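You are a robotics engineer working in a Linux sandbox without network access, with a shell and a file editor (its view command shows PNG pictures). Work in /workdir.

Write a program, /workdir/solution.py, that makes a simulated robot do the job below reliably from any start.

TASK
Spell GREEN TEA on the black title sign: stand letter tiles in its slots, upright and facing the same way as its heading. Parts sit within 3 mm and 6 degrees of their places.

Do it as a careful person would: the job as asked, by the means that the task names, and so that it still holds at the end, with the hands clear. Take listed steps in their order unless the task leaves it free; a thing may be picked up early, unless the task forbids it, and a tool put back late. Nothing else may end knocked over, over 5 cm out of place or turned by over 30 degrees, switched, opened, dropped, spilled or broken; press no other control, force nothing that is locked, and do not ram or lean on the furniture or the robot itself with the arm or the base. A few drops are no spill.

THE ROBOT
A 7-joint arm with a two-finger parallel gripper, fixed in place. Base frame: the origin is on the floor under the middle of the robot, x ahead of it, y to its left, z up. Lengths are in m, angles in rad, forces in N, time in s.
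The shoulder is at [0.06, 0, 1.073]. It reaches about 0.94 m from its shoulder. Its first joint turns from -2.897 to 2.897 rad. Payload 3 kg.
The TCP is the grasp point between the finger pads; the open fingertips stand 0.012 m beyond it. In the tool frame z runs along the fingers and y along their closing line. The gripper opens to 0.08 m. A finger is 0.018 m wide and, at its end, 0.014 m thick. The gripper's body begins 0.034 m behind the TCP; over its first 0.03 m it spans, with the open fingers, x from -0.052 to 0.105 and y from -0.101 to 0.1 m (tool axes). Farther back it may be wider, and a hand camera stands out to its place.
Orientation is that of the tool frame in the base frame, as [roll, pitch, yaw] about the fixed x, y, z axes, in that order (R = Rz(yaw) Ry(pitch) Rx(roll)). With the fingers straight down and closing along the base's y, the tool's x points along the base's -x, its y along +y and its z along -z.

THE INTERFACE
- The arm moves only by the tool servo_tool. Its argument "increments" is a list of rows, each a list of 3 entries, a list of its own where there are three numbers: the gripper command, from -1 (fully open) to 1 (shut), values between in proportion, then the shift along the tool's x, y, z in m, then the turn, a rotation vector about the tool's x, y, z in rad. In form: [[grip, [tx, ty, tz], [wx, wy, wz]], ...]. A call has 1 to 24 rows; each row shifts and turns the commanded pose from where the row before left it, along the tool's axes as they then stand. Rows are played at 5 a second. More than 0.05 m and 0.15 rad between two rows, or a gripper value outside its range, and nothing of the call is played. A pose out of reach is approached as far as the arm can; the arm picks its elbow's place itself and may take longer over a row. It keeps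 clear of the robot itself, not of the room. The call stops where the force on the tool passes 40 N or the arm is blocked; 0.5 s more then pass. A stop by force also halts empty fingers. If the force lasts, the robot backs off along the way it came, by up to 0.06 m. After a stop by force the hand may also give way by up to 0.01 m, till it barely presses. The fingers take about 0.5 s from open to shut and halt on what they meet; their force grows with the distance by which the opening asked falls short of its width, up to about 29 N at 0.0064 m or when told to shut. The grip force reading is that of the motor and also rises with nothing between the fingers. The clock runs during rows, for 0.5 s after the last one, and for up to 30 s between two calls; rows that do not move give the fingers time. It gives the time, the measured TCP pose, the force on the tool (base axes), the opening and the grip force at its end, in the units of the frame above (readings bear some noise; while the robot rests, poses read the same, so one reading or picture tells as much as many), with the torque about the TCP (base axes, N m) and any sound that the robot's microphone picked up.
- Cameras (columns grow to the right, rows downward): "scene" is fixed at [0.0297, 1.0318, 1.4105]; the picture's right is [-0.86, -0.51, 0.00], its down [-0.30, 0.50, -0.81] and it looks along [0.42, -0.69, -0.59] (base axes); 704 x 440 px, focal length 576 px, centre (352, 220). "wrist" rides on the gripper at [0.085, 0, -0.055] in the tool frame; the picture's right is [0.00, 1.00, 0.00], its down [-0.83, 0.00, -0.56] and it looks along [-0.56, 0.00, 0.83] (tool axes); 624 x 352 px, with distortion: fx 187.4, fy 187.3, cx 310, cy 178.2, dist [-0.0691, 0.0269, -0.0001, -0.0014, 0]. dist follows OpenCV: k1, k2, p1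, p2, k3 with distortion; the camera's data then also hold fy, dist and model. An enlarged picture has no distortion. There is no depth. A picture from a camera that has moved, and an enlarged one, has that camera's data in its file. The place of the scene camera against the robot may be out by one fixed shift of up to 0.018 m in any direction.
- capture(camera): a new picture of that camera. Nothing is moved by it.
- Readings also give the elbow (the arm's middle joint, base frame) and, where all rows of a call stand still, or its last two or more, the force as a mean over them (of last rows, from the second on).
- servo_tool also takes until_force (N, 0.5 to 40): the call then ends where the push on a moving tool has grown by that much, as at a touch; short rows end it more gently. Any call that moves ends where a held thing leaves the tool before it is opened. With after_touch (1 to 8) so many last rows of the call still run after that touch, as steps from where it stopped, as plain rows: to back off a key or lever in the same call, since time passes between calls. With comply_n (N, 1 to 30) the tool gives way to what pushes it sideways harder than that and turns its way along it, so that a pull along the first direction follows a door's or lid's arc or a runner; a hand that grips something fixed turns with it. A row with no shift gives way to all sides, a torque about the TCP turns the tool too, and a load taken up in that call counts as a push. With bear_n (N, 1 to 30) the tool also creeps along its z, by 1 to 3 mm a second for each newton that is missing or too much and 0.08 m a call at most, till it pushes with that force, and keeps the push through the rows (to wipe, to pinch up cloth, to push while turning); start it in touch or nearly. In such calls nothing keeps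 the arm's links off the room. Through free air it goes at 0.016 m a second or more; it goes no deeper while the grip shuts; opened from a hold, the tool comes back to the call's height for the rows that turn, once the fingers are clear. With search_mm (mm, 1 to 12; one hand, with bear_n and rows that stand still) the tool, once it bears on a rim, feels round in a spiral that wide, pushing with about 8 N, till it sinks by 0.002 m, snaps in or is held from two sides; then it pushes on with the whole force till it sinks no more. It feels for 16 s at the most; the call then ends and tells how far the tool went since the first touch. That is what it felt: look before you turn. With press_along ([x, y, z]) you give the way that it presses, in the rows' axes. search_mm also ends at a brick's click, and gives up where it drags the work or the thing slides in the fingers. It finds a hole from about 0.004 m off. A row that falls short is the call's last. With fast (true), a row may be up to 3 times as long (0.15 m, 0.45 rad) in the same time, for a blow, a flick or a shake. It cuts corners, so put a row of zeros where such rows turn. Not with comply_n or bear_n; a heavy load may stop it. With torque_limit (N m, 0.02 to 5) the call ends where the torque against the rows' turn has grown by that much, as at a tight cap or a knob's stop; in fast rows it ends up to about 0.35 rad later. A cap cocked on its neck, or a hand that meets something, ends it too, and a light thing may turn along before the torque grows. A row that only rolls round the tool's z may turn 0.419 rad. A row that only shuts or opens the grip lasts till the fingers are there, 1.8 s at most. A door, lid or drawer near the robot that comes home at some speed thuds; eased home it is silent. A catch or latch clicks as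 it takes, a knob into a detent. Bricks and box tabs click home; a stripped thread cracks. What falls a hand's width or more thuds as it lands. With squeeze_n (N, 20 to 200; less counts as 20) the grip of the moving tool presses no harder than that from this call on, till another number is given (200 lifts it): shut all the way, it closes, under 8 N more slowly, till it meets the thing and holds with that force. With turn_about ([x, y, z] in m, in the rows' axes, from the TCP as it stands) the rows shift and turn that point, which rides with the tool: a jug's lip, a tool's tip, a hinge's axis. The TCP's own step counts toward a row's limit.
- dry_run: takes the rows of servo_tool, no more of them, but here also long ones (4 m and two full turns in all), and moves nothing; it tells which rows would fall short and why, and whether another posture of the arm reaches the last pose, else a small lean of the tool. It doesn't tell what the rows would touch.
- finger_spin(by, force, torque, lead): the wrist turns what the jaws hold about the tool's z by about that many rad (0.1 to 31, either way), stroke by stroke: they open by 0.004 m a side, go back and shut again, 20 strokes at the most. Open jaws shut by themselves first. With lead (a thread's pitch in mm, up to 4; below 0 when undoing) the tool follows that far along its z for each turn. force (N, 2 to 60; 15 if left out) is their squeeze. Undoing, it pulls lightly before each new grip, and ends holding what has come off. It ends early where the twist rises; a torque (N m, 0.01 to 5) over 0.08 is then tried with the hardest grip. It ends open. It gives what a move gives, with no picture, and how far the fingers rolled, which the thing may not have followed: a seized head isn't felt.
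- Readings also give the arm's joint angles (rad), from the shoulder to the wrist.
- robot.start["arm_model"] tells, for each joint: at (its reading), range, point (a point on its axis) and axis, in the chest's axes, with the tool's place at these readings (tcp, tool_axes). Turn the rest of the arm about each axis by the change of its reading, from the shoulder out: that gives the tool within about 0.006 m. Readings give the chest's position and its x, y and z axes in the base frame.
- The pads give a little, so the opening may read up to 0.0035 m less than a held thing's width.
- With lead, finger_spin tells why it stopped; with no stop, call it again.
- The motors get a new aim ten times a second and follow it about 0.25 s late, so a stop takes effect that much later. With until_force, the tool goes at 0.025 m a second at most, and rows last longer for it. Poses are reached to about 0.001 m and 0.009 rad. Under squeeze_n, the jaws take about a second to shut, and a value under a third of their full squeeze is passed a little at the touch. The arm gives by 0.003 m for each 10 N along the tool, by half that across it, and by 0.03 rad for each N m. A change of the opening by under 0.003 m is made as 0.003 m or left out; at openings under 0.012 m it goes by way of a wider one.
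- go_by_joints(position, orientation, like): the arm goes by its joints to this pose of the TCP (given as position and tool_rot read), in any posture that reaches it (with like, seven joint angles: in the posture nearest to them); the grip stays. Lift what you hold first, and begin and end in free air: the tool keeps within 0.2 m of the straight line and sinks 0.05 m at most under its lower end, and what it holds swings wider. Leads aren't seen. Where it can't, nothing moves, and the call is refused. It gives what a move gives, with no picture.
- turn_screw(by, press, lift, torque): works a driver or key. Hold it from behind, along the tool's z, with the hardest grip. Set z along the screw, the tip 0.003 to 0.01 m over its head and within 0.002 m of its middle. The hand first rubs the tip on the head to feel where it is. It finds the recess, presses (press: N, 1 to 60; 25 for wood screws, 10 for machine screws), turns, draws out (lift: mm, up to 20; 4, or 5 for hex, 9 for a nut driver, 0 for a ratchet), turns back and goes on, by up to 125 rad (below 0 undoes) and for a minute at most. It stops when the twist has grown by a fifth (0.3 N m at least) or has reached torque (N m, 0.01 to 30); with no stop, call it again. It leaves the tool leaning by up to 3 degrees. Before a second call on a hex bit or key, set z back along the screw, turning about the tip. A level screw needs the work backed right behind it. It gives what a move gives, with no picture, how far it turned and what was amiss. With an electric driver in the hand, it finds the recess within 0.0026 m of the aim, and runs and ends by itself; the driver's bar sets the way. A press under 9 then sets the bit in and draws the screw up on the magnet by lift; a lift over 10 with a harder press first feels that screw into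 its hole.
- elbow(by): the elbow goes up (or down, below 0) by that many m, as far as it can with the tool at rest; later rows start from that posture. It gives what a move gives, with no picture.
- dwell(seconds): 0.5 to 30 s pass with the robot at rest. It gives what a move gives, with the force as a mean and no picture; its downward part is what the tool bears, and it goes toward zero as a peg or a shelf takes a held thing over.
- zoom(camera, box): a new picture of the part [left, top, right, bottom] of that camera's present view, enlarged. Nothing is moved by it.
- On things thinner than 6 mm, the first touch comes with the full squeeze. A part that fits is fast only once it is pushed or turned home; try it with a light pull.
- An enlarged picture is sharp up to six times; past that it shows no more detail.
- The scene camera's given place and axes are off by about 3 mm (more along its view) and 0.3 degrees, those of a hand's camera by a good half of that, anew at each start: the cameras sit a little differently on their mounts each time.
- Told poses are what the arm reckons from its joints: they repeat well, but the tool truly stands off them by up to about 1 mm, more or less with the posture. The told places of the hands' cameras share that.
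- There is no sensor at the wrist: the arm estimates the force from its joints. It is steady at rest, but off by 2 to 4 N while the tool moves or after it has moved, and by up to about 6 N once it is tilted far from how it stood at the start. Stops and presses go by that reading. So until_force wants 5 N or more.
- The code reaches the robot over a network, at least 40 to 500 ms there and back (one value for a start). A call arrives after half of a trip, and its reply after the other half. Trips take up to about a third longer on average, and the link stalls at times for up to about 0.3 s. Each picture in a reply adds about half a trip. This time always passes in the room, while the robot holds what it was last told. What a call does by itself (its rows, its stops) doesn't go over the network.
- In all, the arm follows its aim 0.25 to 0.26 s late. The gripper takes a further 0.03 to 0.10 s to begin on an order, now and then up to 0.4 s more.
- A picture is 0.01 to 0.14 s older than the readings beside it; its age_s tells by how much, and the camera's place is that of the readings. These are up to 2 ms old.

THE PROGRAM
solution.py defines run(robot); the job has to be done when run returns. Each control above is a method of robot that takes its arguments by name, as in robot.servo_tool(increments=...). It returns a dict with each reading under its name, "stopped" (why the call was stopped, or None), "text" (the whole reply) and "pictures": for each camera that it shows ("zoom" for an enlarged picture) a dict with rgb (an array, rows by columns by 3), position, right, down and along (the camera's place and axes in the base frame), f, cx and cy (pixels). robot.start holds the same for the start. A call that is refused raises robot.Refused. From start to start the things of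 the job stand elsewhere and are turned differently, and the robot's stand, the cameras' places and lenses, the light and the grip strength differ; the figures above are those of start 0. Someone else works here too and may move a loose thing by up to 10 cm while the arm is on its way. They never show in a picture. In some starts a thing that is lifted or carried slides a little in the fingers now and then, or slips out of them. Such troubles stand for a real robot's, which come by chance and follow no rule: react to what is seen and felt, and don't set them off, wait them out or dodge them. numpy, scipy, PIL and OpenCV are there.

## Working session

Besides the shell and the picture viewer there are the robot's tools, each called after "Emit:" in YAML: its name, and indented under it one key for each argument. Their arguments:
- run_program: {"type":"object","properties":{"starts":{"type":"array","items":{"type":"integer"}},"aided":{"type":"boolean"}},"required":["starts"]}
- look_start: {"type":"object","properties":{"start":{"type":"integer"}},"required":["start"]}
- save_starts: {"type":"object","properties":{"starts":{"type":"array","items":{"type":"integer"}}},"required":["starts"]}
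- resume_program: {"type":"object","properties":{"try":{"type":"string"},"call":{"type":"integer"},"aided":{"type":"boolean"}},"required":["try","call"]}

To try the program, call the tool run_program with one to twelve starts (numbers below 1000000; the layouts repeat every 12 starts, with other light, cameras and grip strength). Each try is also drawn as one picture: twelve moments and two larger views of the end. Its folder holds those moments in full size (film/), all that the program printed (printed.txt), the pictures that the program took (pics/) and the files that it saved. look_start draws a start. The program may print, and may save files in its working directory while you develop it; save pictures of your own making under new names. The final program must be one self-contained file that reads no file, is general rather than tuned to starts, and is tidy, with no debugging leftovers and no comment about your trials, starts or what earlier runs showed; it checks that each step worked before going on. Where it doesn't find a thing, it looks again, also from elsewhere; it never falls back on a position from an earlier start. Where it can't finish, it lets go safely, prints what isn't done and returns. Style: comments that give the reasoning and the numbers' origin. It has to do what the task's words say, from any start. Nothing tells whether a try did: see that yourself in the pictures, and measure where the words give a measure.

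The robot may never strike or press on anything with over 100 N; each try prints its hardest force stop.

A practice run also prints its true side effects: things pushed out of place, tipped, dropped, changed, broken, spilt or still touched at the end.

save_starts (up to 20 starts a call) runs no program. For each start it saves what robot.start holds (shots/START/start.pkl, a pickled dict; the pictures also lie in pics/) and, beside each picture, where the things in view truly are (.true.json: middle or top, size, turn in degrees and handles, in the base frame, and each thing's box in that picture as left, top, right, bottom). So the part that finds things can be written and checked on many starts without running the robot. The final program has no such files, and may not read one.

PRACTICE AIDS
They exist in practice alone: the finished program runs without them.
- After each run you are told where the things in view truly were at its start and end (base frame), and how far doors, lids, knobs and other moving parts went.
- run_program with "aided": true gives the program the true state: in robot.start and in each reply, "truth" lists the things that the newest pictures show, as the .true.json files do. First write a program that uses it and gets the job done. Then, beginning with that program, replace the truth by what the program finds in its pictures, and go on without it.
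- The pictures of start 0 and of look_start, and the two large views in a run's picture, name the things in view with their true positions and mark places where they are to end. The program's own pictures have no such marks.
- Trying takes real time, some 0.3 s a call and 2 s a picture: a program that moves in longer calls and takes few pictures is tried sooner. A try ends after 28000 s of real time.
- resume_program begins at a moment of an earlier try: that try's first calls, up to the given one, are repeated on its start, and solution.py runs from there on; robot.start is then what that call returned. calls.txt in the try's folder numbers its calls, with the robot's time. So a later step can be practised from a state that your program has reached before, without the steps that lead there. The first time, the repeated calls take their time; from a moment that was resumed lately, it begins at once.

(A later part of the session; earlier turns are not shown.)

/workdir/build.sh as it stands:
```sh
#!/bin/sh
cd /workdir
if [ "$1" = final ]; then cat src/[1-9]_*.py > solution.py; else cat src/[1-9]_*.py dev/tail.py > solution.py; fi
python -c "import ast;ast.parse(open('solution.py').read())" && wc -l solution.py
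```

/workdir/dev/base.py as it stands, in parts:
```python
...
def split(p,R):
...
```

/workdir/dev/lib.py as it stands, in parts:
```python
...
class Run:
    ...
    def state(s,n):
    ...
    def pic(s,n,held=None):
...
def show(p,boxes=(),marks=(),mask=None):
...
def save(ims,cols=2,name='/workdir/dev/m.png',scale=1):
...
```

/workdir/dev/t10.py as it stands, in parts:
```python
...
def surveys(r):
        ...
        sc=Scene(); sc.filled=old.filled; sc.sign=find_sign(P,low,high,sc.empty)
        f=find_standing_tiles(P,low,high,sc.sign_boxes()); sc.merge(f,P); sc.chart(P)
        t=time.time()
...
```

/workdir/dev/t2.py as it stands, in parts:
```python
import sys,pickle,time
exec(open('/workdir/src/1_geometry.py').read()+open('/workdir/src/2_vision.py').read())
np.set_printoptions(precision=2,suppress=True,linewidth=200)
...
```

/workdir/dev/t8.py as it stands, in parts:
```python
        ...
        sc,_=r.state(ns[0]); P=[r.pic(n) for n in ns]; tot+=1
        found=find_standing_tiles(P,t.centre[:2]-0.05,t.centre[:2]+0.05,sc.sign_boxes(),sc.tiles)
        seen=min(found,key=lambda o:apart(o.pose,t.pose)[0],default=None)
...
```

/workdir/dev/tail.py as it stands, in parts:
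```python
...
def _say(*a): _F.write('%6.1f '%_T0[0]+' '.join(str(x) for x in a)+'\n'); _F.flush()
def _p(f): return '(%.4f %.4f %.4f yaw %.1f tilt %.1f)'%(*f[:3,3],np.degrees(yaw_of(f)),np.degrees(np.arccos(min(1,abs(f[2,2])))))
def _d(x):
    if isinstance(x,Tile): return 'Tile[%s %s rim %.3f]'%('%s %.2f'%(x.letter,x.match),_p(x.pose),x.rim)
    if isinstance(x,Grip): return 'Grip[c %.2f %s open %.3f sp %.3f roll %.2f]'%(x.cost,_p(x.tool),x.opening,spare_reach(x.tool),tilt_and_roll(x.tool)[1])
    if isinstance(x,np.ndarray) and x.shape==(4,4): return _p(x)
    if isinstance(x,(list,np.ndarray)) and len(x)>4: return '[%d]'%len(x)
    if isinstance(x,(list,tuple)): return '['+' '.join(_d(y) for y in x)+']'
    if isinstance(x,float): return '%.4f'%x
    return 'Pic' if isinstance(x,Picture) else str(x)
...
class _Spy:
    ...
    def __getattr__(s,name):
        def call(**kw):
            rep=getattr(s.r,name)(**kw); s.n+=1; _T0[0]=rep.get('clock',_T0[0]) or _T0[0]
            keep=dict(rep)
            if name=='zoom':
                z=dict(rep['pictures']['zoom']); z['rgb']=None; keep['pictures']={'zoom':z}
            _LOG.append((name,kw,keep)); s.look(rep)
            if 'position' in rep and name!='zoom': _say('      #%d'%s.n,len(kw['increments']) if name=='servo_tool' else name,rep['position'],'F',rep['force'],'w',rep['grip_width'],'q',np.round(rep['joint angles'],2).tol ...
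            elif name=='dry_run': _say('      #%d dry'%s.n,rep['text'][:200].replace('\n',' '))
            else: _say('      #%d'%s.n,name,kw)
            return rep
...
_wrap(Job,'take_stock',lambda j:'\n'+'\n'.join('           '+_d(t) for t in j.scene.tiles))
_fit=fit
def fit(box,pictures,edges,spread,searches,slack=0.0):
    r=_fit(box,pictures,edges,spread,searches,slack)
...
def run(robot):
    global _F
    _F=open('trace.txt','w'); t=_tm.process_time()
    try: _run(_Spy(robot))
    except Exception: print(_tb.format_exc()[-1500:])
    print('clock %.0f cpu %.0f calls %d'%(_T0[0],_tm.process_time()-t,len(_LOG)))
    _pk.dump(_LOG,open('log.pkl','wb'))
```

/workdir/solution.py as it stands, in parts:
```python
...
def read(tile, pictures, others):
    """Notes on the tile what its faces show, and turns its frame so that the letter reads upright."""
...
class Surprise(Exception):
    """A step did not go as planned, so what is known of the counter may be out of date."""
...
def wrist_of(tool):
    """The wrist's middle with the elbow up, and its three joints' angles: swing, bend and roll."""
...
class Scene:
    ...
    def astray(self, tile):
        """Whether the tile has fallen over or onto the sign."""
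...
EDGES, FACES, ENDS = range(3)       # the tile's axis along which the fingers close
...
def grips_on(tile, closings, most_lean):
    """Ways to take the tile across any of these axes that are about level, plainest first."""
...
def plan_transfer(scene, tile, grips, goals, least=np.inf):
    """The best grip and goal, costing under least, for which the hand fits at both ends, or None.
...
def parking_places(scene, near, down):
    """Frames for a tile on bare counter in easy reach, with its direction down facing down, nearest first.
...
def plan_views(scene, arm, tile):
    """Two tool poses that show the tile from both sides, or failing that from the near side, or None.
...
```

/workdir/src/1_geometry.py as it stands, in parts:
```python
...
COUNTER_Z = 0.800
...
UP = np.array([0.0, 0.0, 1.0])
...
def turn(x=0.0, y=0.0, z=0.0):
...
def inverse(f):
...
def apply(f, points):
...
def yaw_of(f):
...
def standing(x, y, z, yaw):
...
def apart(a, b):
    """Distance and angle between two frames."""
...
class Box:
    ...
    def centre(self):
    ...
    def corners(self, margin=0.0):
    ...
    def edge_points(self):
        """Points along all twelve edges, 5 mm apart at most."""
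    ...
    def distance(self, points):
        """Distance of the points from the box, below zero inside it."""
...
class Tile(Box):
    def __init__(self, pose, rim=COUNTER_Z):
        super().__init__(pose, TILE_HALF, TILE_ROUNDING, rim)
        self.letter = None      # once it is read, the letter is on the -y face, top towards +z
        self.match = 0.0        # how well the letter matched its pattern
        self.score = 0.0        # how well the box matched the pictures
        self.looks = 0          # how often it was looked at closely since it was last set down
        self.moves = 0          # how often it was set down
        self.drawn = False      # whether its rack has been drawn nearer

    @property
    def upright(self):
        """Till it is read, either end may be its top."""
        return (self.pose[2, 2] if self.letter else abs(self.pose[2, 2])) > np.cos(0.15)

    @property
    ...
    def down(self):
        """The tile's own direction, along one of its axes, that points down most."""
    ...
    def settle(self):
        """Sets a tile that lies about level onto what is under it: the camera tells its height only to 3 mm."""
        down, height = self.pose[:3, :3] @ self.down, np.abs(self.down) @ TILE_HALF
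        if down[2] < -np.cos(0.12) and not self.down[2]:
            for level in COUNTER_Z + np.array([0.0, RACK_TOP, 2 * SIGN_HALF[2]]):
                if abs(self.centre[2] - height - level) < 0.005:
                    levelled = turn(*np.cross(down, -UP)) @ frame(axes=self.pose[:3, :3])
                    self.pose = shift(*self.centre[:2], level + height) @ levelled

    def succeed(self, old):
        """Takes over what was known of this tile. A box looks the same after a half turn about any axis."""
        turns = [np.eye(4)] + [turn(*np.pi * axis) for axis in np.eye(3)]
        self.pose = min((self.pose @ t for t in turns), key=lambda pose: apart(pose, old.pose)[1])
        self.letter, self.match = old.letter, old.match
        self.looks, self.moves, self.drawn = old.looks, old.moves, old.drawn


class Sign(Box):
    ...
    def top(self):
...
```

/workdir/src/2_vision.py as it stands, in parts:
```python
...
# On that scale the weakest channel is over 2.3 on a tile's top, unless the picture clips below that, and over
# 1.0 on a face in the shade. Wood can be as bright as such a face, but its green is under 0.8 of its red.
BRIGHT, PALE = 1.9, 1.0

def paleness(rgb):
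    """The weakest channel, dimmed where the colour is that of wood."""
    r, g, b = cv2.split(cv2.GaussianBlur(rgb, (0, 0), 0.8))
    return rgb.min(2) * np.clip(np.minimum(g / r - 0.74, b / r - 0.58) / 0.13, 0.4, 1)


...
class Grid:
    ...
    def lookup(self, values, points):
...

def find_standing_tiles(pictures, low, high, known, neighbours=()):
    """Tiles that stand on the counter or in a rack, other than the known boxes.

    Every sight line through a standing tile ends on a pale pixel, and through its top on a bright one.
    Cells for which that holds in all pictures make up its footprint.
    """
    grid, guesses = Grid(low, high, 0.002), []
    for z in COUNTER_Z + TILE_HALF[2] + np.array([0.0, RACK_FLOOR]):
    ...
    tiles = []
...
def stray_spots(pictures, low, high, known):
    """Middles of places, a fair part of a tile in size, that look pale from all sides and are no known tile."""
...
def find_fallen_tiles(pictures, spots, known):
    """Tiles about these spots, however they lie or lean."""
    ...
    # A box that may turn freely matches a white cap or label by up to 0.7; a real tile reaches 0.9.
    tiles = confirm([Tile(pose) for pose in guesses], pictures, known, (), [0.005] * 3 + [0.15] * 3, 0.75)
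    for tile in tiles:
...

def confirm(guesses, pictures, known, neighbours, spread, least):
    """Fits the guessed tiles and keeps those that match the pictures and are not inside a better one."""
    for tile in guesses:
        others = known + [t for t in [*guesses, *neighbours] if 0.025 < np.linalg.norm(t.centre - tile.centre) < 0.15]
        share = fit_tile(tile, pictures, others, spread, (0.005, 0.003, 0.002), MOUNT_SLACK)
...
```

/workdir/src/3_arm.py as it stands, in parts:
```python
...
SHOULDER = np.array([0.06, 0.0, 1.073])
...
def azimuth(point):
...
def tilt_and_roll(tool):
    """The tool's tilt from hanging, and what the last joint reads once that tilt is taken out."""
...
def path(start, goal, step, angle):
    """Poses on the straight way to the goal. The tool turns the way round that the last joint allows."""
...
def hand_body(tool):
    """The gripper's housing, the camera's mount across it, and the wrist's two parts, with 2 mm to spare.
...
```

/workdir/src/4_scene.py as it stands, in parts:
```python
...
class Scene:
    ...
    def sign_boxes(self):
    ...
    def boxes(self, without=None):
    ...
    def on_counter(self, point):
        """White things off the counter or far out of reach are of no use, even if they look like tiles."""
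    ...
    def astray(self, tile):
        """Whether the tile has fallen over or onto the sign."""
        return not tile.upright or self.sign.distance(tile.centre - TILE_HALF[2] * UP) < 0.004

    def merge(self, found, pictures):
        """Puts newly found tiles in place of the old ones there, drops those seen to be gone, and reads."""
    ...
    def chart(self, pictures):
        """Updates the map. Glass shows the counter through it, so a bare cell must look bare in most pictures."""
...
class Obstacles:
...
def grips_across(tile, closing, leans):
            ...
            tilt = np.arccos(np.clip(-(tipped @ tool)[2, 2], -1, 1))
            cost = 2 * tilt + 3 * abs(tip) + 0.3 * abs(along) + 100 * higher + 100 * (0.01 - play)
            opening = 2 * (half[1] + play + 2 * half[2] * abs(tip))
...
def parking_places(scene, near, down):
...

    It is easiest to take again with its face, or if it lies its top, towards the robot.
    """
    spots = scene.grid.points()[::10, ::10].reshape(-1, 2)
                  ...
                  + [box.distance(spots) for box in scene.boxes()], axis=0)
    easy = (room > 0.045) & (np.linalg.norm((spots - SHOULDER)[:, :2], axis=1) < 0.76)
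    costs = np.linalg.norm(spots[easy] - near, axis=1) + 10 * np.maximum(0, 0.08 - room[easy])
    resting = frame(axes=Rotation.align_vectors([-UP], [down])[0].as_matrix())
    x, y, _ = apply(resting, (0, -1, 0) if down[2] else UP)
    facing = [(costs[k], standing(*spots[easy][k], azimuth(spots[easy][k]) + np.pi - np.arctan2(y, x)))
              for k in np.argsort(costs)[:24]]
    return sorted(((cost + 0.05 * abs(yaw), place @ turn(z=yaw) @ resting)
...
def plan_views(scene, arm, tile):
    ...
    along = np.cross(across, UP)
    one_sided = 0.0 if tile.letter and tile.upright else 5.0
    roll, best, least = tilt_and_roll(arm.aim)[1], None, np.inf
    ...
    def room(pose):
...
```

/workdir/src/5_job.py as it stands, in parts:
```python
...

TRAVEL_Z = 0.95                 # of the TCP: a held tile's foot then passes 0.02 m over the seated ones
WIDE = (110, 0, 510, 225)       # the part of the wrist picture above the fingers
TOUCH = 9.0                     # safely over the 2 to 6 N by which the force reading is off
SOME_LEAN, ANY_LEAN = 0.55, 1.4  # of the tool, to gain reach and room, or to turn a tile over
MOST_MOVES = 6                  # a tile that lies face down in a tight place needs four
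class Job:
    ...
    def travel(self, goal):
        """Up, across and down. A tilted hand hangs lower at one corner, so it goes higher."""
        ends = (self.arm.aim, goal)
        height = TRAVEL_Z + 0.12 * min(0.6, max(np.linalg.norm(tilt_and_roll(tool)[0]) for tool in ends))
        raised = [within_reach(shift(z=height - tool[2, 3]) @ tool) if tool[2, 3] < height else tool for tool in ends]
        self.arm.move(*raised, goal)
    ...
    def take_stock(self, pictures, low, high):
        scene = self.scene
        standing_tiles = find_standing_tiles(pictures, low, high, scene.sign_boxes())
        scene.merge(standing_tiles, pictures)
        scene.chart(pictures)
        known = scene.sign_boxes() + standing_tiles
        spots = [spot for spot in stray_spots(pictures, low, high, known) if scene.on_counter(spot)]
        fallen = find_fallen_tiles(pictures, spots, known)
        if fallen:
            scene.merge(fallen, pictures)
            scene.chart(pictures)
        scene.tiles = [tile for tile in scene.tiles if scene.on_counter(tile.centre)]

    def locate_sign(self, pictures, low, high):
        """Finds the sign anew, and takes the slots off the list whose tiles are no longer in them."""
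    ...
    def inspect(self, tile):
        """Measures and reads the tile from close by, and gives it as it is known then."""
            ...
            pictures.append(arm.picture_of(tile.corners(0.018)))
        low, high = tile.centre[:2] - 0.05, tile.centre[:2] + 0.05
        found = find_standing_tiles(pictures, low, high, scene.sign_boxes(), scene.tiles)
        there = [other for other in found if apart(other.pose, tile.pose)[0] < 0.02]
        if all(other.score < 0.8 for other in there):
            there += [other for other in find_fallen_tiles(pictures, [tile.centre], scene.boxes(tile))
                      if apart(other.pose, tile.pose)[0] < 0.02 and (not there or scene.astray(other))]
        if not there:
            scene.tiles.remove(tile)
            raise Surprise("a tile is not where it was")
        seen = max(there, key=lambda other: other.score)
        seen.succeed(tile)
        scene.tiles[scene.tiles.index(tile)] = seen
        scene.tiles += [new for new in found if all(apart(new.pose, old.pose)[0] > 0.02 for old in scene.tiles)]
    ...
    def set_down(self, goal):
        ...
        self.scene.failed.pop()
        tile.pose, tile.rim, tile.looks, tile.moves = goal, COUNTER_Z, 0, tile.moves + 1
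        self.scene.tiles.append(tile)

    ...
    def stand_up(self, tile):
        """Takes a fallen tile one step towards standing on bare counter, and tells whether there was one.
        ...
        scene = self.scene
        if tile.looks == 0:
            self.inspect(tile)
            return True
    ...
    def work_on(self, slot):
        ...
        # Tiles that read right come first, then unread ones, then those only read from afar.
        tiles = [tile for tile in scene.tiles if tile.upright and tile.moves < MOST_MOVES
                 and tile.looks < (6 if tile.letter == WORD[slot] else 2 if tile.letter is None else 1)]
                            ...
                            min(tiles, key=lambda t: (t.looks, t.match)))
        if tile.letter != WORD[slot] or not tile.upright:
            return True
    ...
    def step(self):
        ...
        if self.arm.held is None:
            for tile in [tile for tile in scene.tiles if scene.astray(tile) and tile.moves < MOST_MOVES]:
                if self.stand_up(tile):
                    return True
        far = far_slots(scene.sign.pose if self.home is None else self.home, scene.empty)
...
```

```bash
cd /workdir && cat > dev/ed.py <<'EOF'
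def edit(p,pairs):
    s=open(p).read()
    for a,b in pairs:
        assert s.count(a)==1,(p,s.count(a),a[:70])
        s=s.replace(a,b)
    open(p,'w').write(s)
EOF
python - <<'EOF'
exec(open('dev/ed.py').read())
edit('src/1_geometry.py',[
('''        self.moves = 0          # how often it was set down
''','''        self.misses = 0         # how often such a look did not find it
        self.fresh = False      # whether its frame comes from such a look
        self.moves = 0          # how often it was set down
'''),
('''        self.letter, self.match = old.letter, old.match
        self.looks, self.moves, self.drawn = old.looks, old.moves, old.drawn
''','''        self.letter, self.match, self.looks, self.misses = old.letter, old.match, old.looks, old.misses
        self.moves, self.drawn = old.moves, old.drawn
''')])
edit('src/5_job.py',[
('''            scene.tiles.remove(tile)
            raise Surprise("a tile is not where it was")
        seen = max(there, key=lambda other: other.score)
        seen.succeed(tile)
''','''            tile.misses += 1
            raise Surprise("a tile is not where it was")
        seen = max(there, key=lambda other: other.score)
        seen.succeed(tile)
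        seen.fresh = True
'''),
('''        tile.pose, tile.rim, tile.looks, tile.moves = goal, COUNTER_Z, 0, tile.moves + 1
''','''        tile.pose, tile.rim, tile.fresh = goal, COUNTER_Z, False
        tile.looks, tile.misses, tile.moves = 0, 0, tile.moves + 1
'''),
('''        if tile.looks == 0:
            self.inspect(tile)''','''        if not tile.fresh:
            self.inspect(tile)'''),
('''            for tile in [tile for tile in scene.tiles if scene.astray(tile) and tile.moves < MOST_MOVES]:
                if self.stand_up(tile):
''','''            for tile in scene.tiles:
                if scene.astray(tile) and tile.moves < MOST_MOVES and tile.misses < 2 and self.stand_up(tile):
'''),
])
edit('dev/tail.py',[
('''            rep=getattr(s.r,name)(**kw); s.n+=1;''','''            if name=='servo_tool' and _FALL[0] is not None and _JOB[0].arm.held is not None and 'until_force' not in kw and 'bear_n' not in kw:
                rows=kw['increments']
                for k,row in enumerate(rows[:20]):
                    _FALL[0]-=np.linalg.norm(row[1])
                    if _FALL[0]<0:
                        g=1-2*(_JOB[0].arm.opening+0.008)/0.08; z=[0,0,0]; part=_RNG[0].uniform(0.2,1)
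                        half=[list(part*np.array(row[1])),list(part*np.array(row[2]))]
                        kw=dict(increments=rows[:k]+[[g,*half],[g,z,z],[g,z,z],[1,z,z]]); _FALL[0]=None; _say('! DROP on purpose')
                        s.r.servo_tool(**kw); kw=dict(increments=[[1,z,z]]); break
            rep=getattr(s.r,name)(**kw); s.n+=1;'''),
('''_fit=fit
''','''DROP=0.0; _FALL=[None]; _JOB=[None]; _RNG=[None]
_take=Job.take
def _t(self,tile,grip):
    _JOB[0]=self; _FALL[0]=None; _take(self,tile,grip)
    if tile.moves==0 and tile.upright and self.surveys<9 and _RNG[0].random()<DROP: _FALL[0]=_RNG[0].choice([0.03,0.12,0.45,0.45])*_RNG[0].random()
Job.take=_t
_fit=fit
'''),
('''    _F=open('trace.txt','w');''','''    _RNG[0]=np.random.default_rng(int(robot.start['pictures']['wrist']['rgb'].sum()))
    _F=open('trace.txt','w');'''),
('''return 'Tile[%s %s rim %.3f]'%('%s %.2f'%(x.letter,x.match),_p(x.pose),x.rim)''','''return 'Tile[%s %s up %s rim %.3f sc %.2f]'%('%s %.2f'%(x.letter,x.match),_p(x.pose),np.round(x.pose[2,:3],2),x.rim,x.score)'''),
])
s=open('build.sh').read()
s=s.replace('''python -c''','''if [ "$1" = drop ]; then sed -i "s/^DROP=0.0;/DROP=$2;/" solution.py; fi
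python -c''')
open('build.sh','w').write(s)
EOF
cat > dev/t11.py <<'EOF'
# offline: plan the standing-up of the two tiles that fell
exec(open('/workdir/dev/t10.py').read().split('ims=[]')[0])
for name,k in (('011_start7',1),('011_start8',1)):
    r=Run(name); ns=surveys(r)[k]; P=[r.pic(n) for n in ns]; old,_=r.state(ns[0])
    eyes=np.array([p.eye[:2] for p in P]); low,high=eyes.min(0)-0.45,eyes.max(0)+0.45
    job=Job(r); sc=job.scene; sc.filled=old.filled; sc.sign=old.sign; job.locate_sign(P,low,high); job.take_stock(P,low,high)
    print(name,len(sc.tiles))
    for tile in sc.tiles:
        if sc.astray(tile):
            print(tile.letter,tile.centre,tile.pose[2,:3],plan_views(sc,job.arm,tile) is not None)
            t=time.time(); grips=grips_on(tile,[EDGES,FACES,ENDS],ANY_LEAN); print(len(grips),time.time()-t)
            for way in (-UP,UP,tile.down):
                t=time.time(); plan=plan_transfer(sc,tile,grips,parking_places(sc,tile.centre,way))
                if plan:
                    g,goal=plan; e=goal@inverse(g.held)
                    print(way,'cost %.2f w %.3f'%(g.cost,g.width),g.tool[:3,3],g.tool[2,:3],np.array(wrist_of(g.tool)[1:]),'->',e[:3,3],e[2,:3],np.array(wrist_of(e)[1:]),'%.1f s'%(time.time()-t))
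                else: print(way,None,time.time()-t)
EOF
python dev/t11.py; ./build.sh drop 0.5
```

```text
011_start7 12
None [0.63 0.53 0.81] [ 0.03  1.   -0.  ] True
2480 0.07872438430786133
[-0. -0. -1.] None 0.6008443832397461
[0. 0. 1.] None 0.6817052364349365
[-0. -1. -0.] cost 0.37 w 0.058 [0.63 0.53 0.82] [-0.03  0.   -1.  ] [-0.04  1.06 -1.47] -> [0.55 0.45 0.82] [ 0. -0. -1.] [0.   0.71 1.57] 2.8 s
011_start8 10
1749 solution.py
```

```bash
cd /workdir && python - <<'EOF'
exec(open('dev/ed.py').read())
edit('src/1_geometry.py',[('level) < 0.005:','level) < 0.007:'),("the camera tells its height only to 3 mm.","the camera tells its height less well.")])
edit('src/2_vision.py',[
('''def confirm(guesses''','''def find_tiles(pictures, low, high, known, neighbours, wanted):
    """The tiles between these corners. Where no standing one matches well, any position is tried, if wanted there."""
    tiles = find_standing_tiles(pictures, low, high, known, neighbours)
    certain = known + neighbours + [tile for tile in tiles if tile.score > 0.8]
    spots = [spot for spot in stray_spots(pictures, low, high, certain) if wanted(spot)]
    for tile in find_fallen_tiles(pictures, spots, certain):
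        rivals = [other for other in tiles if apart(other.pose, tile.pose)[0] < 0.02]
        if all(not tile.upright and tile.score > rival.score for rival in rivals):
            tiles = [other for other in tiles if other not in rivals] + [tile]
    return tiles


def confirm(guesses'''),
('known, neighbours=()):','known, neighbours):'),
('pictures, known, (), [0.005] * 3','pictures, known, [], [0.005] * 3'),
('[*guesses, *neighbours]','guesses + neighbours'),
])
edit('src/5_job.py',[
('''        standing_tiles = find_standing_tiles(pictures, low, high, scene.sign_boxes())
        scene.merge(standing_tiles, pictures)
        scene.chart(pictures)
        known = scene.sign_boxes() + standing_tiles
        spots = [spot for spot in stray_spots(pictures, low, high, known) if scene.on_counter(spot)]
        fallen = find_fallen_tiles(pictures, spots, known)
        if fallen:
            scene.merge(fallen, pictures)
            scene.chart(pictures)
        scene.tiles = [tile for tile in scene.tiles if scene.on_counter(tile.centre)]
''','''        scene.chart(pictures)       # for the counter's outline
        found = find_tiles(pictures, low, high, scene.sign_boxes(), [], scene.on_counter)
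        scene.merge([tile for tile in found if scene.on_counter(tile.centre)], pictures)
        scene.chart(pictures)
'''),
('''        low, high = tile.centre[:2] - 0.05, tile.centre[:2] + 0.05
        found = find_standing_tiles(pictures, low, high, scene.sign_boxes(), scene.tiles)
        there = [other for other in found if apart(other.pose, tile.pose)[0] < 0.02]
        if all(other.score < 0.8 for other in there):
            there += [other for other in find_fallen_tiles(pictures, [tile.centre], scene.boxes(tile))
                      if apart(other.pose, tile.pose)[0] < 0.02 and (not there or scene.astray(other))]
        if not there:
            tile.misses += 1
            raise Surprise("a tile is not where it was")
        seen = max(there, key=lambda other: other.score)
''','''        found = find_tiles(pictures, tile.centre[:2] - 0.05, tile.centre[:2] + 0.05, scene.sign_boxes(),
                           [other for other in scene.tiles if other is not tile], lambda spot: tile.distance(spot) < 0.02)
        seen = min(found, key=lambda other: apart(other.pose, tile.pose)[0], default=None)
        if seen is None or apart(seen.pose, tile.pose)[0] > 0.02:
            tile.misses += 1
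            raise Surprise("a tile is not where it was")
'''),
])
edit('dev/t8.py',[("found=find_standing_tiles(P,t.centre[:2]-0.05,t.centre[:2]+0.05,sc.sign_boxes(),sc.tiles)","found=find_tiles(P,t.centre[:2]-0.05,t.centre[:2]+0.05,sc.sign_boxes(),[o for o in sc.tiles if apart(o.pose,t.pose)[0]>0.02],lambda s:t.distance(s)<0.02)")])
edit('dev/t10.py',[("sc.sign_boxes()); sc.merge","sc.sign_boxes(),[]); sc.merge")])
EOF
python dev/t11.py; ./build.sh drop 0.5
```

```text
011_start7 12
None [0.63 0.53 0.81] [ 0.  1. -0.] True
2480 0.08342909812927246
[-0. -0. -1.] None 0.6145899295806885
[0. 0. 1.] None 0.6917076110839844
[-0. -1. -0.] cost 0.30 w 0.058 [0.63 0.53 0.82] [-0.  0. -1.] [-0.    1.05 -1.45] -> [0.55 0.45 0.82] [ 0. -0. -1.] [0.   0.71 1.57] 1.4 s
011_start8 10
E [0.34 0.59 0.84] [ 0.41 -0.28  0.87] True
4960 0.15803790092468262
[-0. -0. -1.] cost 0.60 w 0.014 [0.34 0.6  0.86] [-0.09  0.28 -0.96] [-0.19  1.14 -1.38] -> [0.55 0.55 0.85] [-0.51  0.   -0.86] [-0.61  1.1  -2.01] 0.8 s
[0. 0. 1.] None 1.2131779193878174
[-0. -0. -1.] cost 0.60 w 0.014 [0.34 0.6  0.86] [-0.09  0.28 -0.96] [-0.19  1.14 -1.38] -> [0.55 0.55 0.85] [-0.51  0.   -0.86] [-0.61  1.1  -2.01] 0.9 s
1751 solution.py
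```

Emit:
run_program:
  starts: [7,8]
  aided: true

```text
start 7: the program ran to its end; ended at 1291 s after 734 calls; force stops 0; side effects: none; picture: runs/014_start7/film.png
truly, at the start (base frame, m): title sign middle [0.504, 0.534, 0.818], turned -159.0 degrees; letter g tile middle [0.77, 0.249, 0.829], turned 129.0 degrees; letter r tile middle [0.153, 0.648, 0.829], turned -83.0 degrees; letter e tile middle [0.24, 0.621, 0.836], turned -67.0 degrees; letter e tile middle [0.328, 0.607, 0.836], turned -67.0 degrees; letter n tile middle [0.706, 0.152, 0.836], turned -45.0 degrees; letter t tile middle [0.222, 0.664, 0.836], turned -67.0 degrees; letter e tile middle [0.717, 0.3, 0.829], turned 140.0 degrees; letter a tile middle [0.593, 0.323, 0.829], turned 148.0 degrees; letter m tile middle [0.258, 0.578, 0.836], turned -67.0 degrees
truly, at the end (base frame, m): title sign middle [0.468, 0.534, 0.818], turned -162.0 degrees; letter g tile middle [0.617, 0.582, 0.851], turned -162.0 degrees; letter r tile middle [0.578, 0.569, 0.851], turned -163.0 degrees; letter e tile middle [0.538, 0.556, 0.851], turned -163.0 degrees; letter e tile middle [0.498, 0.544, 0.851], turned -163.0 degrees; letter n tile middle [0.458, 0.531, 0.851], turned -163.0 degrees; letter t tile middle [0.398, 0.512, 0.851], turned -163.0 degrees; letter e tile middle [0.359, 0.5, 0.851], turned -162.0 degrees; letter a tile middle [0.318, 0.487, 0.851], turned -162.0 degrees; letter k tile middle [0.673, 0.185, 0.836], turned -45.0 degrees; letter m tile middle [0.253, 0.582, 0.836], turned -71.0 degrees; letter l tile middle [0.727, 0.239, 0.836], turned -45.0 degrees; walnut letter rack middle [0.7, 0.212, 0.808], turned -45.0 degrees
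truly, parts that move: middle toy truck wheel turns from 0 (shut) to 360 (open) degrees: -0 at the start, -0 to -0 on the way, -0 at the end
Looking again: the tile slipped out of the fingers.
Looking again: the tile slipped out of the fingers.
Looking again: the tile slipped out of the fingers.
Looking again: the tile slipped out of the fingers.
Looking again: the tile slipped out of the fingers.
Looking again: the tile slipped out of the fingers.
Looking again: a tile is not where it was.
Looking again: the tile slipped out of the fingers.
Looking again: the tile slipped out of the fingers.
Looking again: a tile is not where it was.
Looking again: a tile is not where it was.
Looking again: the tile slipped out of the fingers.
Looking again: the tile slipped out of the fingers.
GREEN TEA stands on the sign.
clock 1291 cpu 138 calls 927

start 8: the program ran to its end; ended at 1386 s after 813 calls; force stops 0; side effects: none; picture: runs/014_start8/film.png
truly, at the start (base frame, m): title sign middle [0.636, 0.481, 0.818], turned -179.0 degrees; letter g tile middle [0.893, 0.164, 0.836], turned -59.0 degrees; letter r tile middle [0.395, 0.634, 0.836], turned -42.0 degrees; letter e tile middle [0.344, 0.578, 0.836], turned -42.0 degrees; letter e tile middle [0.43, 0.602, 0.836], turned -42.0 degrees; letter n tile middle [0.848, 0.09, 0.829], turned -148.0 degrees; letter t tile middle [0.26, 0.604, 0.829], turned -72.0 degrees; letter e tile middle [0.845, 0.245, 0.836], turned -59.0 degrees; letter a tile middle [0.729, 0.217, 0.829], turned -68.0 degrees; letter m tile middle [0.379, 0.546, 0.836], turned -42.0 degrees; oak letter rack middle [0.37, 0.606, 0.808], turned -43.0 degrees; letter s tile middle [0.361, 0.666, 0.836], turned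 -42.0 degrees
truly, at the end (base frame, m): title sign middle [0.635, 0.479, 0.818], turned 178.0 degrees; letter g tile middle [0.792, 0.472, 0.851], turned 177.0 degrees; letter r tile middle [0.75, 0.474, 0.851], turned 177.0 degrees; letter e tile middle [0.708, 0.476, 0.851], turned 176.0 degrees; letter e tile middle [0.52, 0.485, 0.851], turned 178.0 degrees; letter n tile middle [0.623, 0.48, 0.851], turned 178.0 degrees; letter t tile middle [0.562, 0.483, 0.851], turned 177.0 degrees; letter e tile middle [0.665, 0.478, 0.851], turned 178.0 degrees; letter a tile middle [0.478, 0.486, 0.851], turned 178.0 degrees; letter k tile middle [0.768, 0.18, 0.836], turned -60.0 degrees; letter m tile middle [0.378, 0.546, 0.836], turned -43.0 degrees
truly, parts that move: middle toy truck wheel turns from 0 (shut) to 360 (open) degrees: -0 at the start, -0 to -0 on the way, -0 at the end; rear toy truck wheel turns from 0 (shut) to 360 (open) degrees: -0 at the start, -0 to -0 on the way, -0 at the end
Looking again: the tile slipped out of the fingers.
Looking again: the tile slipped out of the fingers.
Looking again: the tile slipped out of the fingers.
Looking again: the tile slipped out of the fingers.
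Looking again: the tile slipped out of the fingers.
Looking again: the tile slipped out of the fingers.
Looking again: the tile slipped out of the fingers.
Looking again: the tile slipped out of the fingers.
Looking again: the tile slipped out of the fingers.
Looking again: the tile slipped out of the fingers.
GREEN TEA stands on the sign.
clock 1386 cpu 107 calls 1024
```

```bash
cd /workdir && cat > dev/sum.sh <<'EOF'
#!/bin/sh
# short account of a try
sed -e 's/NOTE mean force: \[[^]]*\] *$//' -e 's/mean force: \[[^]]*\]//' -e 's/elbow \(.*\)NOTE out of reach.*/elbow/' -e 's/q \[[^]]*\]//' -e 's/stopped in row [0-9]*: the force on the tool changed.*/TOUCH/' -e 's/; the commanded pose.*NOTE//' -e 's/NOTE *| *heard/heard/' $1/trace.txt | grep -E 'stopped|^ *[0-9.]+ ! (DROP|inspect|take|set_down|put_aside|slide|check|measure|locate|lower)|> (slide_sign|set_down|put_aside|bring|stand_up)|lower_into False|stand_up False|measure_held False'"$3" | grep -v '^ *0.0 ' | grep -v 'slipped out' | cut -c1-${2:-150}
EOF
dev/sum.sh runs/014_start7 150 '|TRUTH title'
```

```text
  22.6 > slide_sign [48] [0]
  47.8       TRUTH title sign [0.423, 0.533, 0.82] -165.0 0
  97.9       #59 15 [0.6125, 0.4878, 0.9566] F [-0.5, 0.2, 0.6] w 0.0  stopped in row 14: the held thing left the tool heard: thud
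 125.4 > stand_up Tile[None 0.00 (0.6427 0.4882 0.8070 yaw 155.3 tilt 90.0) up [-0.  1.  0.] rim 0.800 sc 0.91]
 140.8 > stand_up Tile[None 0.00 (0.6414 0.4876 0.8070 yaw 155.3 tilt 90.0) up [0. 1. 0.] rim 0.800 sc 1.00]
 154.2 > set_down (0.8000 0.1000 0.8290 yaw -22.3 tilt 0.0)
 162.8       #92 16 [0.7892, 0.1035, 1.0225] F [1.0, -1.6, -2.5] w 0.0  stopped in row 12: the held thing left the tool heard: thud
 193.8 > stand_up Tile[None 0.00 (0.8815 0.1137 0.8230 yaw -114.8 tilt 90.0) up [-0.  1.  0.] rim 0.800 sc 0.94]
 214.0 > stand_up Tile[None 0.00 (0.8867 0.1117 0.8070 yaw -115.5 tilt 90.0) up [ 0.  1. -0.] rim 0.800 sc 1.00]
 233.1 > set_down (0.8000 0.1000 0.8290 yaw 157.7 tilt 0.0)
 236.5       #130 24 [0.8405, 0.1109, 1.0225] F [2.4, -1.7, -1.3] w 0.0  stopped in row 14: the held thing left the tool heard: thud
 261.3 > stand_up Tile[None 0.00 (0.8787 0.1238 0.8155 yaw -141.5 tilt 87.1) up [ 0.01  1.   -0.05] rim 0.800 sc 0.94]
 277.4 > stand_up Tile[None 0.00 (0.8827 0.1221 0.8070 yaw -140.6 tilt 90.0) up [ 0.  1. -0.] rim 0.800 sc 1.00]
 296.6 > set_down (0.8000 0.0500 0.8290 yaw 153.9 tilt 0.0)
 358.4       #193 3 [0.5781, 0.57, 0.8723] F [1.1, 1.3, 1.2] w 0.0139  stopped in row 3: it sank and bears again, or is held from two sides  | the too
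 406.2       #219 3 [0.5362, 0.5586, 0.8706] F [-0.5, -1.4, 0.6] w 0.0139  stopped in row 3: it sank and bears again, or is held from two sides  | the
 421.5 > slide_sign [10] []
 440.4       TRUTH title sign [0.468, 0.534, 0.82] -162.0 0
 505.1       #282 17 [0.33, 0.605, 0.9412] F [-0.2, -1.9, -1.3] w 0.0  stopped in row 2: the held thing left the tool; the commanded pose is now the m
 556.5 ! DROP on purpose
 588.3 > stand_up Tile[S 0.95 (0.3038 0.6946 0.8437 yaw -68.0 tilt 9.1) up [-0.05 -0.15  0.99] rim 0.800 sc 0.97]
 609.9 > stand_up Tile[S 0.95 (0.3054 0.6950 0.8409 yaw -73.3 tilt 11.9) up [ 0.01 -0.21  0.98] rim 0.800 sc 0.91]
 630.7 > set_down (0.1000 0.7500 0.8290 yaw -63.1 tilt 0.0)
 666.4 ! DROP on purpose
 696.1 > stand_up Tile[None 0.00 (0.2837 0.6477 0.8125 yaw -8.8 tilt 83.6) up [-0.96  0.27  0.11] rim 0.800 sc 0.78]
 711.3 ! inspect a tile is not where it was
 765.4 > set_down (0.5000 0.4000 0.8290 yaw -77.7 tilt 0.0)
 765.4 ! DROP on purpose
 799.3 > stand_up Tile[F 0.83 (0.4505 0.5850 0.8354 yaw -145.0 tilt 0.0) up [ 0. -0. -1.] rim 0.800 sc 0.93]
 856.6       #475 3 [0.5077, 0.545, 0.872] F [0.2, -0.8, -1.4] w 0.0139  stopped in row 3: it sank and bears again, or is held from two sides  | the t
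 966.8       #543 15 [0.7159, 0.3004, 0.9487] F [0.8, -1.2, -0.6] w 0.0  stopped in row 4: the held thing left the tool; the commanded pose is now the
 992.7 > stand_up Tile[None 0.00 (0.3244 0.6827 0.8097 yaw 6.7 tilt 86.3) up [-0.92  0.38  0.06] rim 0.800 sc 0.79]
1005.7 ! inspect a tile is not where it was
1031.0 > stand_up Tile[None 0.00 (0.3244 0.6827 0.8097 yaw 6.7 tilt 86.3) up [-0.92  0.38  0.06] rim 0.800 sc 0.79]
1047.9 ! inspect a tile is not where it was
1157.3       #650 13 [0.5917, 0.321, 0.9591] F [-0.6, -1.1, -0.8] w 0.0  stopped in row 4: the held thing left the tool; the commanded pose is now the
1213.0       #681 13 [0.442, 0.3904, 0.9603] F [1.3, -3.2, -1.1] w 0.0  stopped in row 8: the held thing left the tool heard: thud
```

```bash
cd /workdir && cat >> dev/lib.py <<'EOF'
def zooms_after(r,t0,count):
    out=[]
    for l in open(r.dir+'/trace.txt'):
        m=re.match(r' *([\d.]+) +#(\d+) zoom',l)
        if m and float(m.group(1))>=t0: out.append(int(m.group(2)))
    return out[:count]
EOF
cat > dev/v.py <<'EOF'
# v.py RUN t0:count ... : pictures after those times, with the known tiles drawn
exec(open('/workdir/dev/lib.py').read())
r=Run(sys.argv[1]); ims=[]
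for a in sys.argv[2:]:
    t,c=a.split(':')
    for n in zooms_after(r,float(t),int(c)): ims.append(show(r.pic(n),r.state(n)[0].tiles))
save(ims,4,scale=0.7)
EOF
python dev/v.py 014_start7 589:2 697:2 993:2 126:2; dev/sum.sh runs/014_start8 150 '|TRUTH title'; grep -A12 '^ *4[01][0-9].* > slide_back' runs/014_start7/trace.txt | cut -c1-120 | head -3
```

```text
  21.9 > slide_sign [260] [0 1 2]
  44.8       TRUTH title sign [0.596, 0.417, 0.821] 165.0 1
  46.6       TRUTH title sign [0.596, 0.417, 0.818] 165.0 0
  64.0 > bring_nearer Tile[G 0.89 (0.8927 0.1623 0.8385 yaw -60.6 tilt 0.0) up [ 0. -0.  1.] rim 0.816 sc 0.98]
  91.7 > set_down (0.6500 0.2500 0.8290 yaw -7.0 tilt 0.0)
 107.1 > bring_nearer Tile[G 0.90 (0.8924 0.1627 0.8371 yaw -60.0 tilt 0.0) up [0. 0. 1.] rim 0.816 sc 0.98]
 170.8 ! DROP on purpose
 224.3 > stand_up Tile[None 0.00 (0.8422 0.2156 0.8386 yaw 117.0 tilt 20.0) up [0.01 0.34 0.94] rim 0.800 sc 0.95]
 236.8 > set_down (0.5500 0.5500 0.8290 yaw -101.7 tilt 0.0)
 273.1 ! DROP on purpose
 343.7 ! DROP on purpose
 397.0 ! DROP on purpose
 498.3 ! DROP on purpose
 600.0 ! DROP on purpose
 647.9 ! DROP on purpose
 724.4 > slide_sign [9] []
 742.4       TRUTH title sign [0.635, 0.479, 0.819] 177.0 0
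 774.7 ! DROP on purpose
 809.8 > stand_up Tile[None 0.00 (0.7273 0.3759 0.8070 yaw 41.7 tilt 90.0) up [ 0.  1. -0.] rim 0.800 sc 0.96]
 824.6 > stand_up Tile[None 0.00 (0.7325 0.3766 0.8070 yaw 41.0 tilt 90.0) up [-0.  1.  0.] rim 0.800 sc 0.92]
 845.1 > set_down (0.6000 0.3500 0.8070 yaw -87.1 tilt 90.0)
 861.4 > stand_up Tile[None 0.00 (0.6000 0.3500 0.8070 yaw -87.1 tilt 90.0) up [0. 1. 0.] rim 0.800 sc 0.92]
 871.2 > stand_up Tile[None 0.00 (0.5948 0.3490 0.8070 yaw -87.0 tilt 90.0) up [-0.  1.  0.] rim 0.800 sc 1.00]
 881.1 > set_down (0.2000 0.7000 0.8290 yaw 108.7 tilt 0.0)
1025.3 > stand_up Tile[E 0.93 (0.2008 0.6979 0.8308 yaw -71.9 tilt 0.0) up [ 0. -0. -1.] rim 0.800 sc 1.00]
1041.5 > set_down (0.1500 0.7500 0.8180 yaw -156.8 tilt 90.0)
1044.3       #612 24 [0.1817, 0.704, 1.0216] F [-0.7, -0.9, 1.0] w 0.0  stopped in row 12: the held thing left the tool heard: thud
1069.5 > stand_up Tile[None 0.00 (0.2393 0.7263 0.8070 yaw 134.4 tilt 90.0) up [-0.  1.  0.] rim 0.800 sc 1.00]
1085.5 > stand_up Tile[None 0.00 (0.2426 0.7315 0.8070 yaw 134.7 tilt 90.0) up [-0.  1. -0.] rim 0.800 sc 1.00]
1095.8 > set_down (0.1500 0.7500 0.8290 yaw 113.2 tilt 0.0)
1119.4 > stand_up Tile[E 0.92 (0.1498 0.7484 0.8303 yaw -67.6 tilt 0.0) up [ 0. -0. -1.] rim 0.800 sc 1.00]
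1128.8 > set_down (0.2500 0.7000 0.8180 yaw 164.8 tilt 90.0)
1142.7 > stand_up Tile[E 0.92 (0.2500 0.7000 0.8180 yaw 164.8 tilt 90.0) up [1. 0. 0.] rim 0.800 sc 1.00]
1150.0 > stand_up Tile[E 0.91 (0.2506 0.6989 0.8180 yaw 97.6 tilt 90.0) up [1. 0. 0.] rim 0.800 sc 0.95]
1165.3 > set_down (0.1500 0.7500 0.8180 yaw 83.2 tilt 90.0)
1183.1 > stand_up Tile[E 0.91 (0.1500 0.7500 0.8180 yaw 83.2 tilt 90.0) up [1. 0. 0.] rim 0.800 sc 0.95]
1187.8 > stand_up Tile[E 0.93 (0.1483 0.7498 0.8180 yaw 165.1 tilt 90.0) up [ 1. -0.  0.] rim 0.800 sc 1.00]
1202.5 > set_down (0.2500 0.7000 0.8290 yaw 164.8 tilt 0.0)
1209.6       #701 6 [0.2432, 0.7023, 0.9764] F [0.4, -1.1, 2.2] w 0.0  stopped in row 5: the held thing left the tool heard: thud
1241.2 > stand_up Tile[None 0.00 (0.2018 0.7290 0.8180 yaw -105.4 tilt 90.0) up [-1.  0. -0.] rim 0.800 sc 0.99]
1258.8 > stand_up Tile[E 0.93 (0.2043 0.7301 0.8180 yaw -152.6 tilt 90.0) up [-1.  0.  0.] rim 0.800 sc 0.96]
1274.3 > set_down (0.5000 0.4000 0.8290 yaw 102.3 tilt 0.0)
 410.7 > slide_back
 410.7 > look_around [0.50474598 0.53436991 0.8217105 ]
 416.6       #224 24 [0.3604, 0.5592, 1.0688] F [0.6, 0.9, -0.4] w 0.0281 q [1.31, 0.27, -0.26, 1.73, 0.07, 1.15, 0.35] 
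```

View /workdir/dev/m.png

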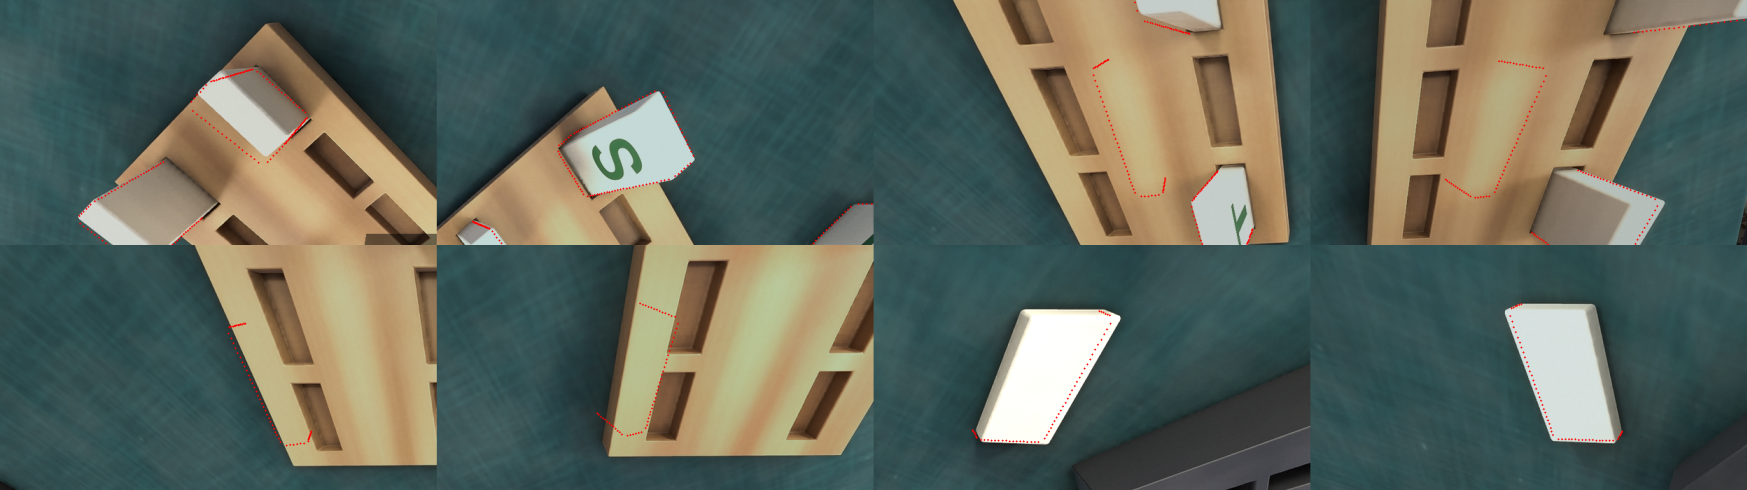

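```bash
cd /workdir && python - <<'EOF'
exec(open('dev/ed.py').read())
edit('src/1_geometry.py',[
('''    def upright(self):
        """Till it is read, either end may be its top."""
        return (self.pose[2, 2] if self.letter else abs(self.pose[2, 2])) > np.cos(0.15)
''','''    def lean(self):
        """Its angle from upright. Till it is read, either end may be its top."""
        return np.arccos(np.clip(self.pose[2, 2] if self.letter else abs(self.pose[2, 2]), -1, 1))
''')])
edit('src/2_vision.py',[('not tile.upright and tile.score','tile.lean > 0.15 and tile.score'),
('np.minimum(g / r - 0.74, b / r - 0.58)','np.minimum(g / r - 0.74, b / g - 0.68)'),
("Wood can be as bright as such a face, but its green is under 0.8 of its red.","Wood can be as bright as such a face, but its green is under 0.8 of its red\n# or its blue under 0.7 of its green.")])
edit('src/4_scene.py',[
('''        """Whether the tile has fallen over or onto the sign."""
        return not tile.upright or''','''        """Whether the tile has fallen over or onto the sign. One that leans a little can be taken as it is."""
        return tile.lean > 0.45 or'''),
('tile.letter and tile.upright else','tile.letter and not scene.astray(tile) else'),
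('cost = 2 * tilt + 3','cost = tilt + abs(lean) + 3'),
('''    It is easiest to take again with its face, or if it lies its top, towards the robot.
''','''    It is easiest to take again with room round it and its face, or if it lies its top, towards the robot.
'''),
('''    easy = (room > 0.045) & (np.linalg.norm((spots - SHOULDER)[:, :2], axis=1) < 0.76)
    costs = np.linalg.norm(spots[easy] - near, axis=1) + 10 * np.maximum(0, 0.08 - room[easy])
''','''    reach = np.linalg.norm((spots - SHOULDER)[:, :2], axis=1)
    costs = np.linalg.norm(spots - near, axis=1) + 6 * np.maximum(0, 0.1 - room) + 2 * np.maximum(0, reach - 0.68)
'''),
('''standing(*spots[easy][k], azimuth(spots[easy][k]) + np.pi - np.arctan2(y, x)))
              for k in np.argsort(costs)[:24]]''','''standing(*spots[k], azimuth(spots[k]) + np.pi - np.arctan2(y, x)))
              for k in np.argsort(costs) if room[k] > 0.045 and reach[k] < 0.76][:24]'''),
])
edit('src/5_job.py',[
('if tile.upright and tile.moves < MOST_MOVES','if not scene.astray(tile) and tile.moves < MOST_MOVES'),
('or not tile.upright:','or scene.astray(tile):'),
('''TRAVEL_Z = 0.95                 # of the TCP: a held tile's foot then passes 0.02 m over the seated ones
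''','''CLEAR_Z = 0.90                  # 0.02 m over the seated tiles
'''),
('''        """Up, across and down. A tilted hand hangs lower at one corner, so it goes higher."""
        ends = (self.arm.aim, goal)
        height = TRAVEL_Z + 0.12 * min(0.6, max(np.linalg.norm(tilt_and_roll(tool)[0]) for tool in ends))
''','''        """Up, across and down, so high that neither a held tile nor a corner of the tilted hand meets a tile."""
        ends = (self.arm.aim, goal)
        lowest = min(part.corners()[:, 2].min() - tool[2, 3] for tool in path(*ends, 1.0, 0.2) for part in hand_body(tool))
        height = CLEAR_Z + max(0.05, -lowest)
'''),
])
EOF
grep -n "upright\b\|TRAVEL_Z" src/*.py | grep -v '"""\|#' | head; python dev/t8.py
cat > dev/u.py <<'EOF'
exec(open('/workdir/dev/t10.py').read().split('ims=[]')[0])
r=Run('014_start7'); job=Job(r); sc=job.scene
def feed(ns):
    P=[r.pic(n) for n in ns]; old,_=r.state(ns[0]); sc.filled=old.filled; sc.sign=old.sign
    eyes=np.array([p.eye[:2] for p in P]); v=P,eyes.min(0)-0.45,eyes.max(0)+0.45
    job.locate_sign(*v); job.take_stock(*v); print(ns[0],len(sc.tiles)+len(sc.filled),[(t.letter,round(t.score,2),t.centre.round(2).tolist()) for t in sc.tiles if sc.astray(t)])
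S=surveys(r)
for ns in S[:4]: feed(ns)
feed(zooms_after(r,411,3))
home=standing(0.5047,0.5344,0.8217,np.radians(-159))
print(sc.sign.centre,np.degrees(yaw_of(sc.sign.pose)),sc.filled)
rim=Sign(np.eye(4)).edge_points(); rim=rim[rim[:,2]>0]
for tool in path(sc.sign.pose@turn(x=np.pi),home@turn(x=np.pi),0.01,0.05):
    pts=apply(tool@turn(x=np.pi),rim); k=sc.grid.lookup(sc.room,pts).argmin(); print(tool[:2,3].round(3).tolist(),sc.grid.lookup(sc.room,pts).min().round(3),pts[k].round(3).tolist())
im=np.dstack([(sc.room>0)*120+(sc.inset>0)*60]*3).astype(np.uint8)
for b in sc.boxes()+[Sign(home)]:
    for p in b.edge_points(): c=np.round((p[:2]-sc.grid.low)/0.005).astype(int); im[c[1],c[0]]=(0,0,255)
cv2.imwrite('dev/m.png',cv2.resize(im[190:400,190:420],None,fx=3,fy=3,interpolation=cv2.INTER_NEAREST))
for ns in S[4:]: feed(ns)
EOF
python dev/u.py
```

```text
src/4_scene.py:140:    may be tipped upright in the same way.
start24 [34, 36] G 0.8 (array([ 0.72,  0.84, -0.08]), 0.8, None)
88 88 rms [1.62 1.11 1.08 1.26] max [3.17 2.13 2.57 4.43] share [0.98 0.99 0.99 0.99 0.99 1.   1.   1.  ] white [0.9  0.96 0.96 0.97 0.98 1.   1.   1.  ]
2 12 []
62 12 [(None, np.float64(0.91), [0.64, 0.49, 0.81])]
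94 12 [(None, np.float64(0.94), [0.88, 0.11, 0.82])]
132 12 [(None, np.float64(0.94), [0.88, 0.12, 0.82])]
225 13 [(None, np.float64(0.94), [0.88, 0.12, 0.82])]
[0.42 0.53 0.82] -166.27151815742974 {0, 1}
[0.433, 0.532] 0.005 [0.281, 0.461, 0.84]
[0.442, 0.533] 0.0 [0.281, 0.456, 0.84]
[0.451, 0.533] 0.0 [0.282, 0.452, 0.84]
[0.46, 0.533] 0.0 [0.287, 0.448, 0.84]
[0.469, 0.533] 0.005 [0.64, 0.621, 0.84]
[0.478, 0.534] 0.005 [0.639, 0.62, 0.84]
[0.487, 0.534] 0.005 [0.646, 0.623, 0.84]
[0.496, 0.534] 0.005 [0.64, 0.62, 0.84]
[0.505, 0.534] 0.005 [0.639, 0.619, 0.84]
284 12 []
317 12 []
371 12 []
396 12 []
428 12 [('F', np.float64(0.93), [0.45, 0.59, 0.84])]
547 12 []
568 12 []
593 12 []
653 12 []
683 12 []
```

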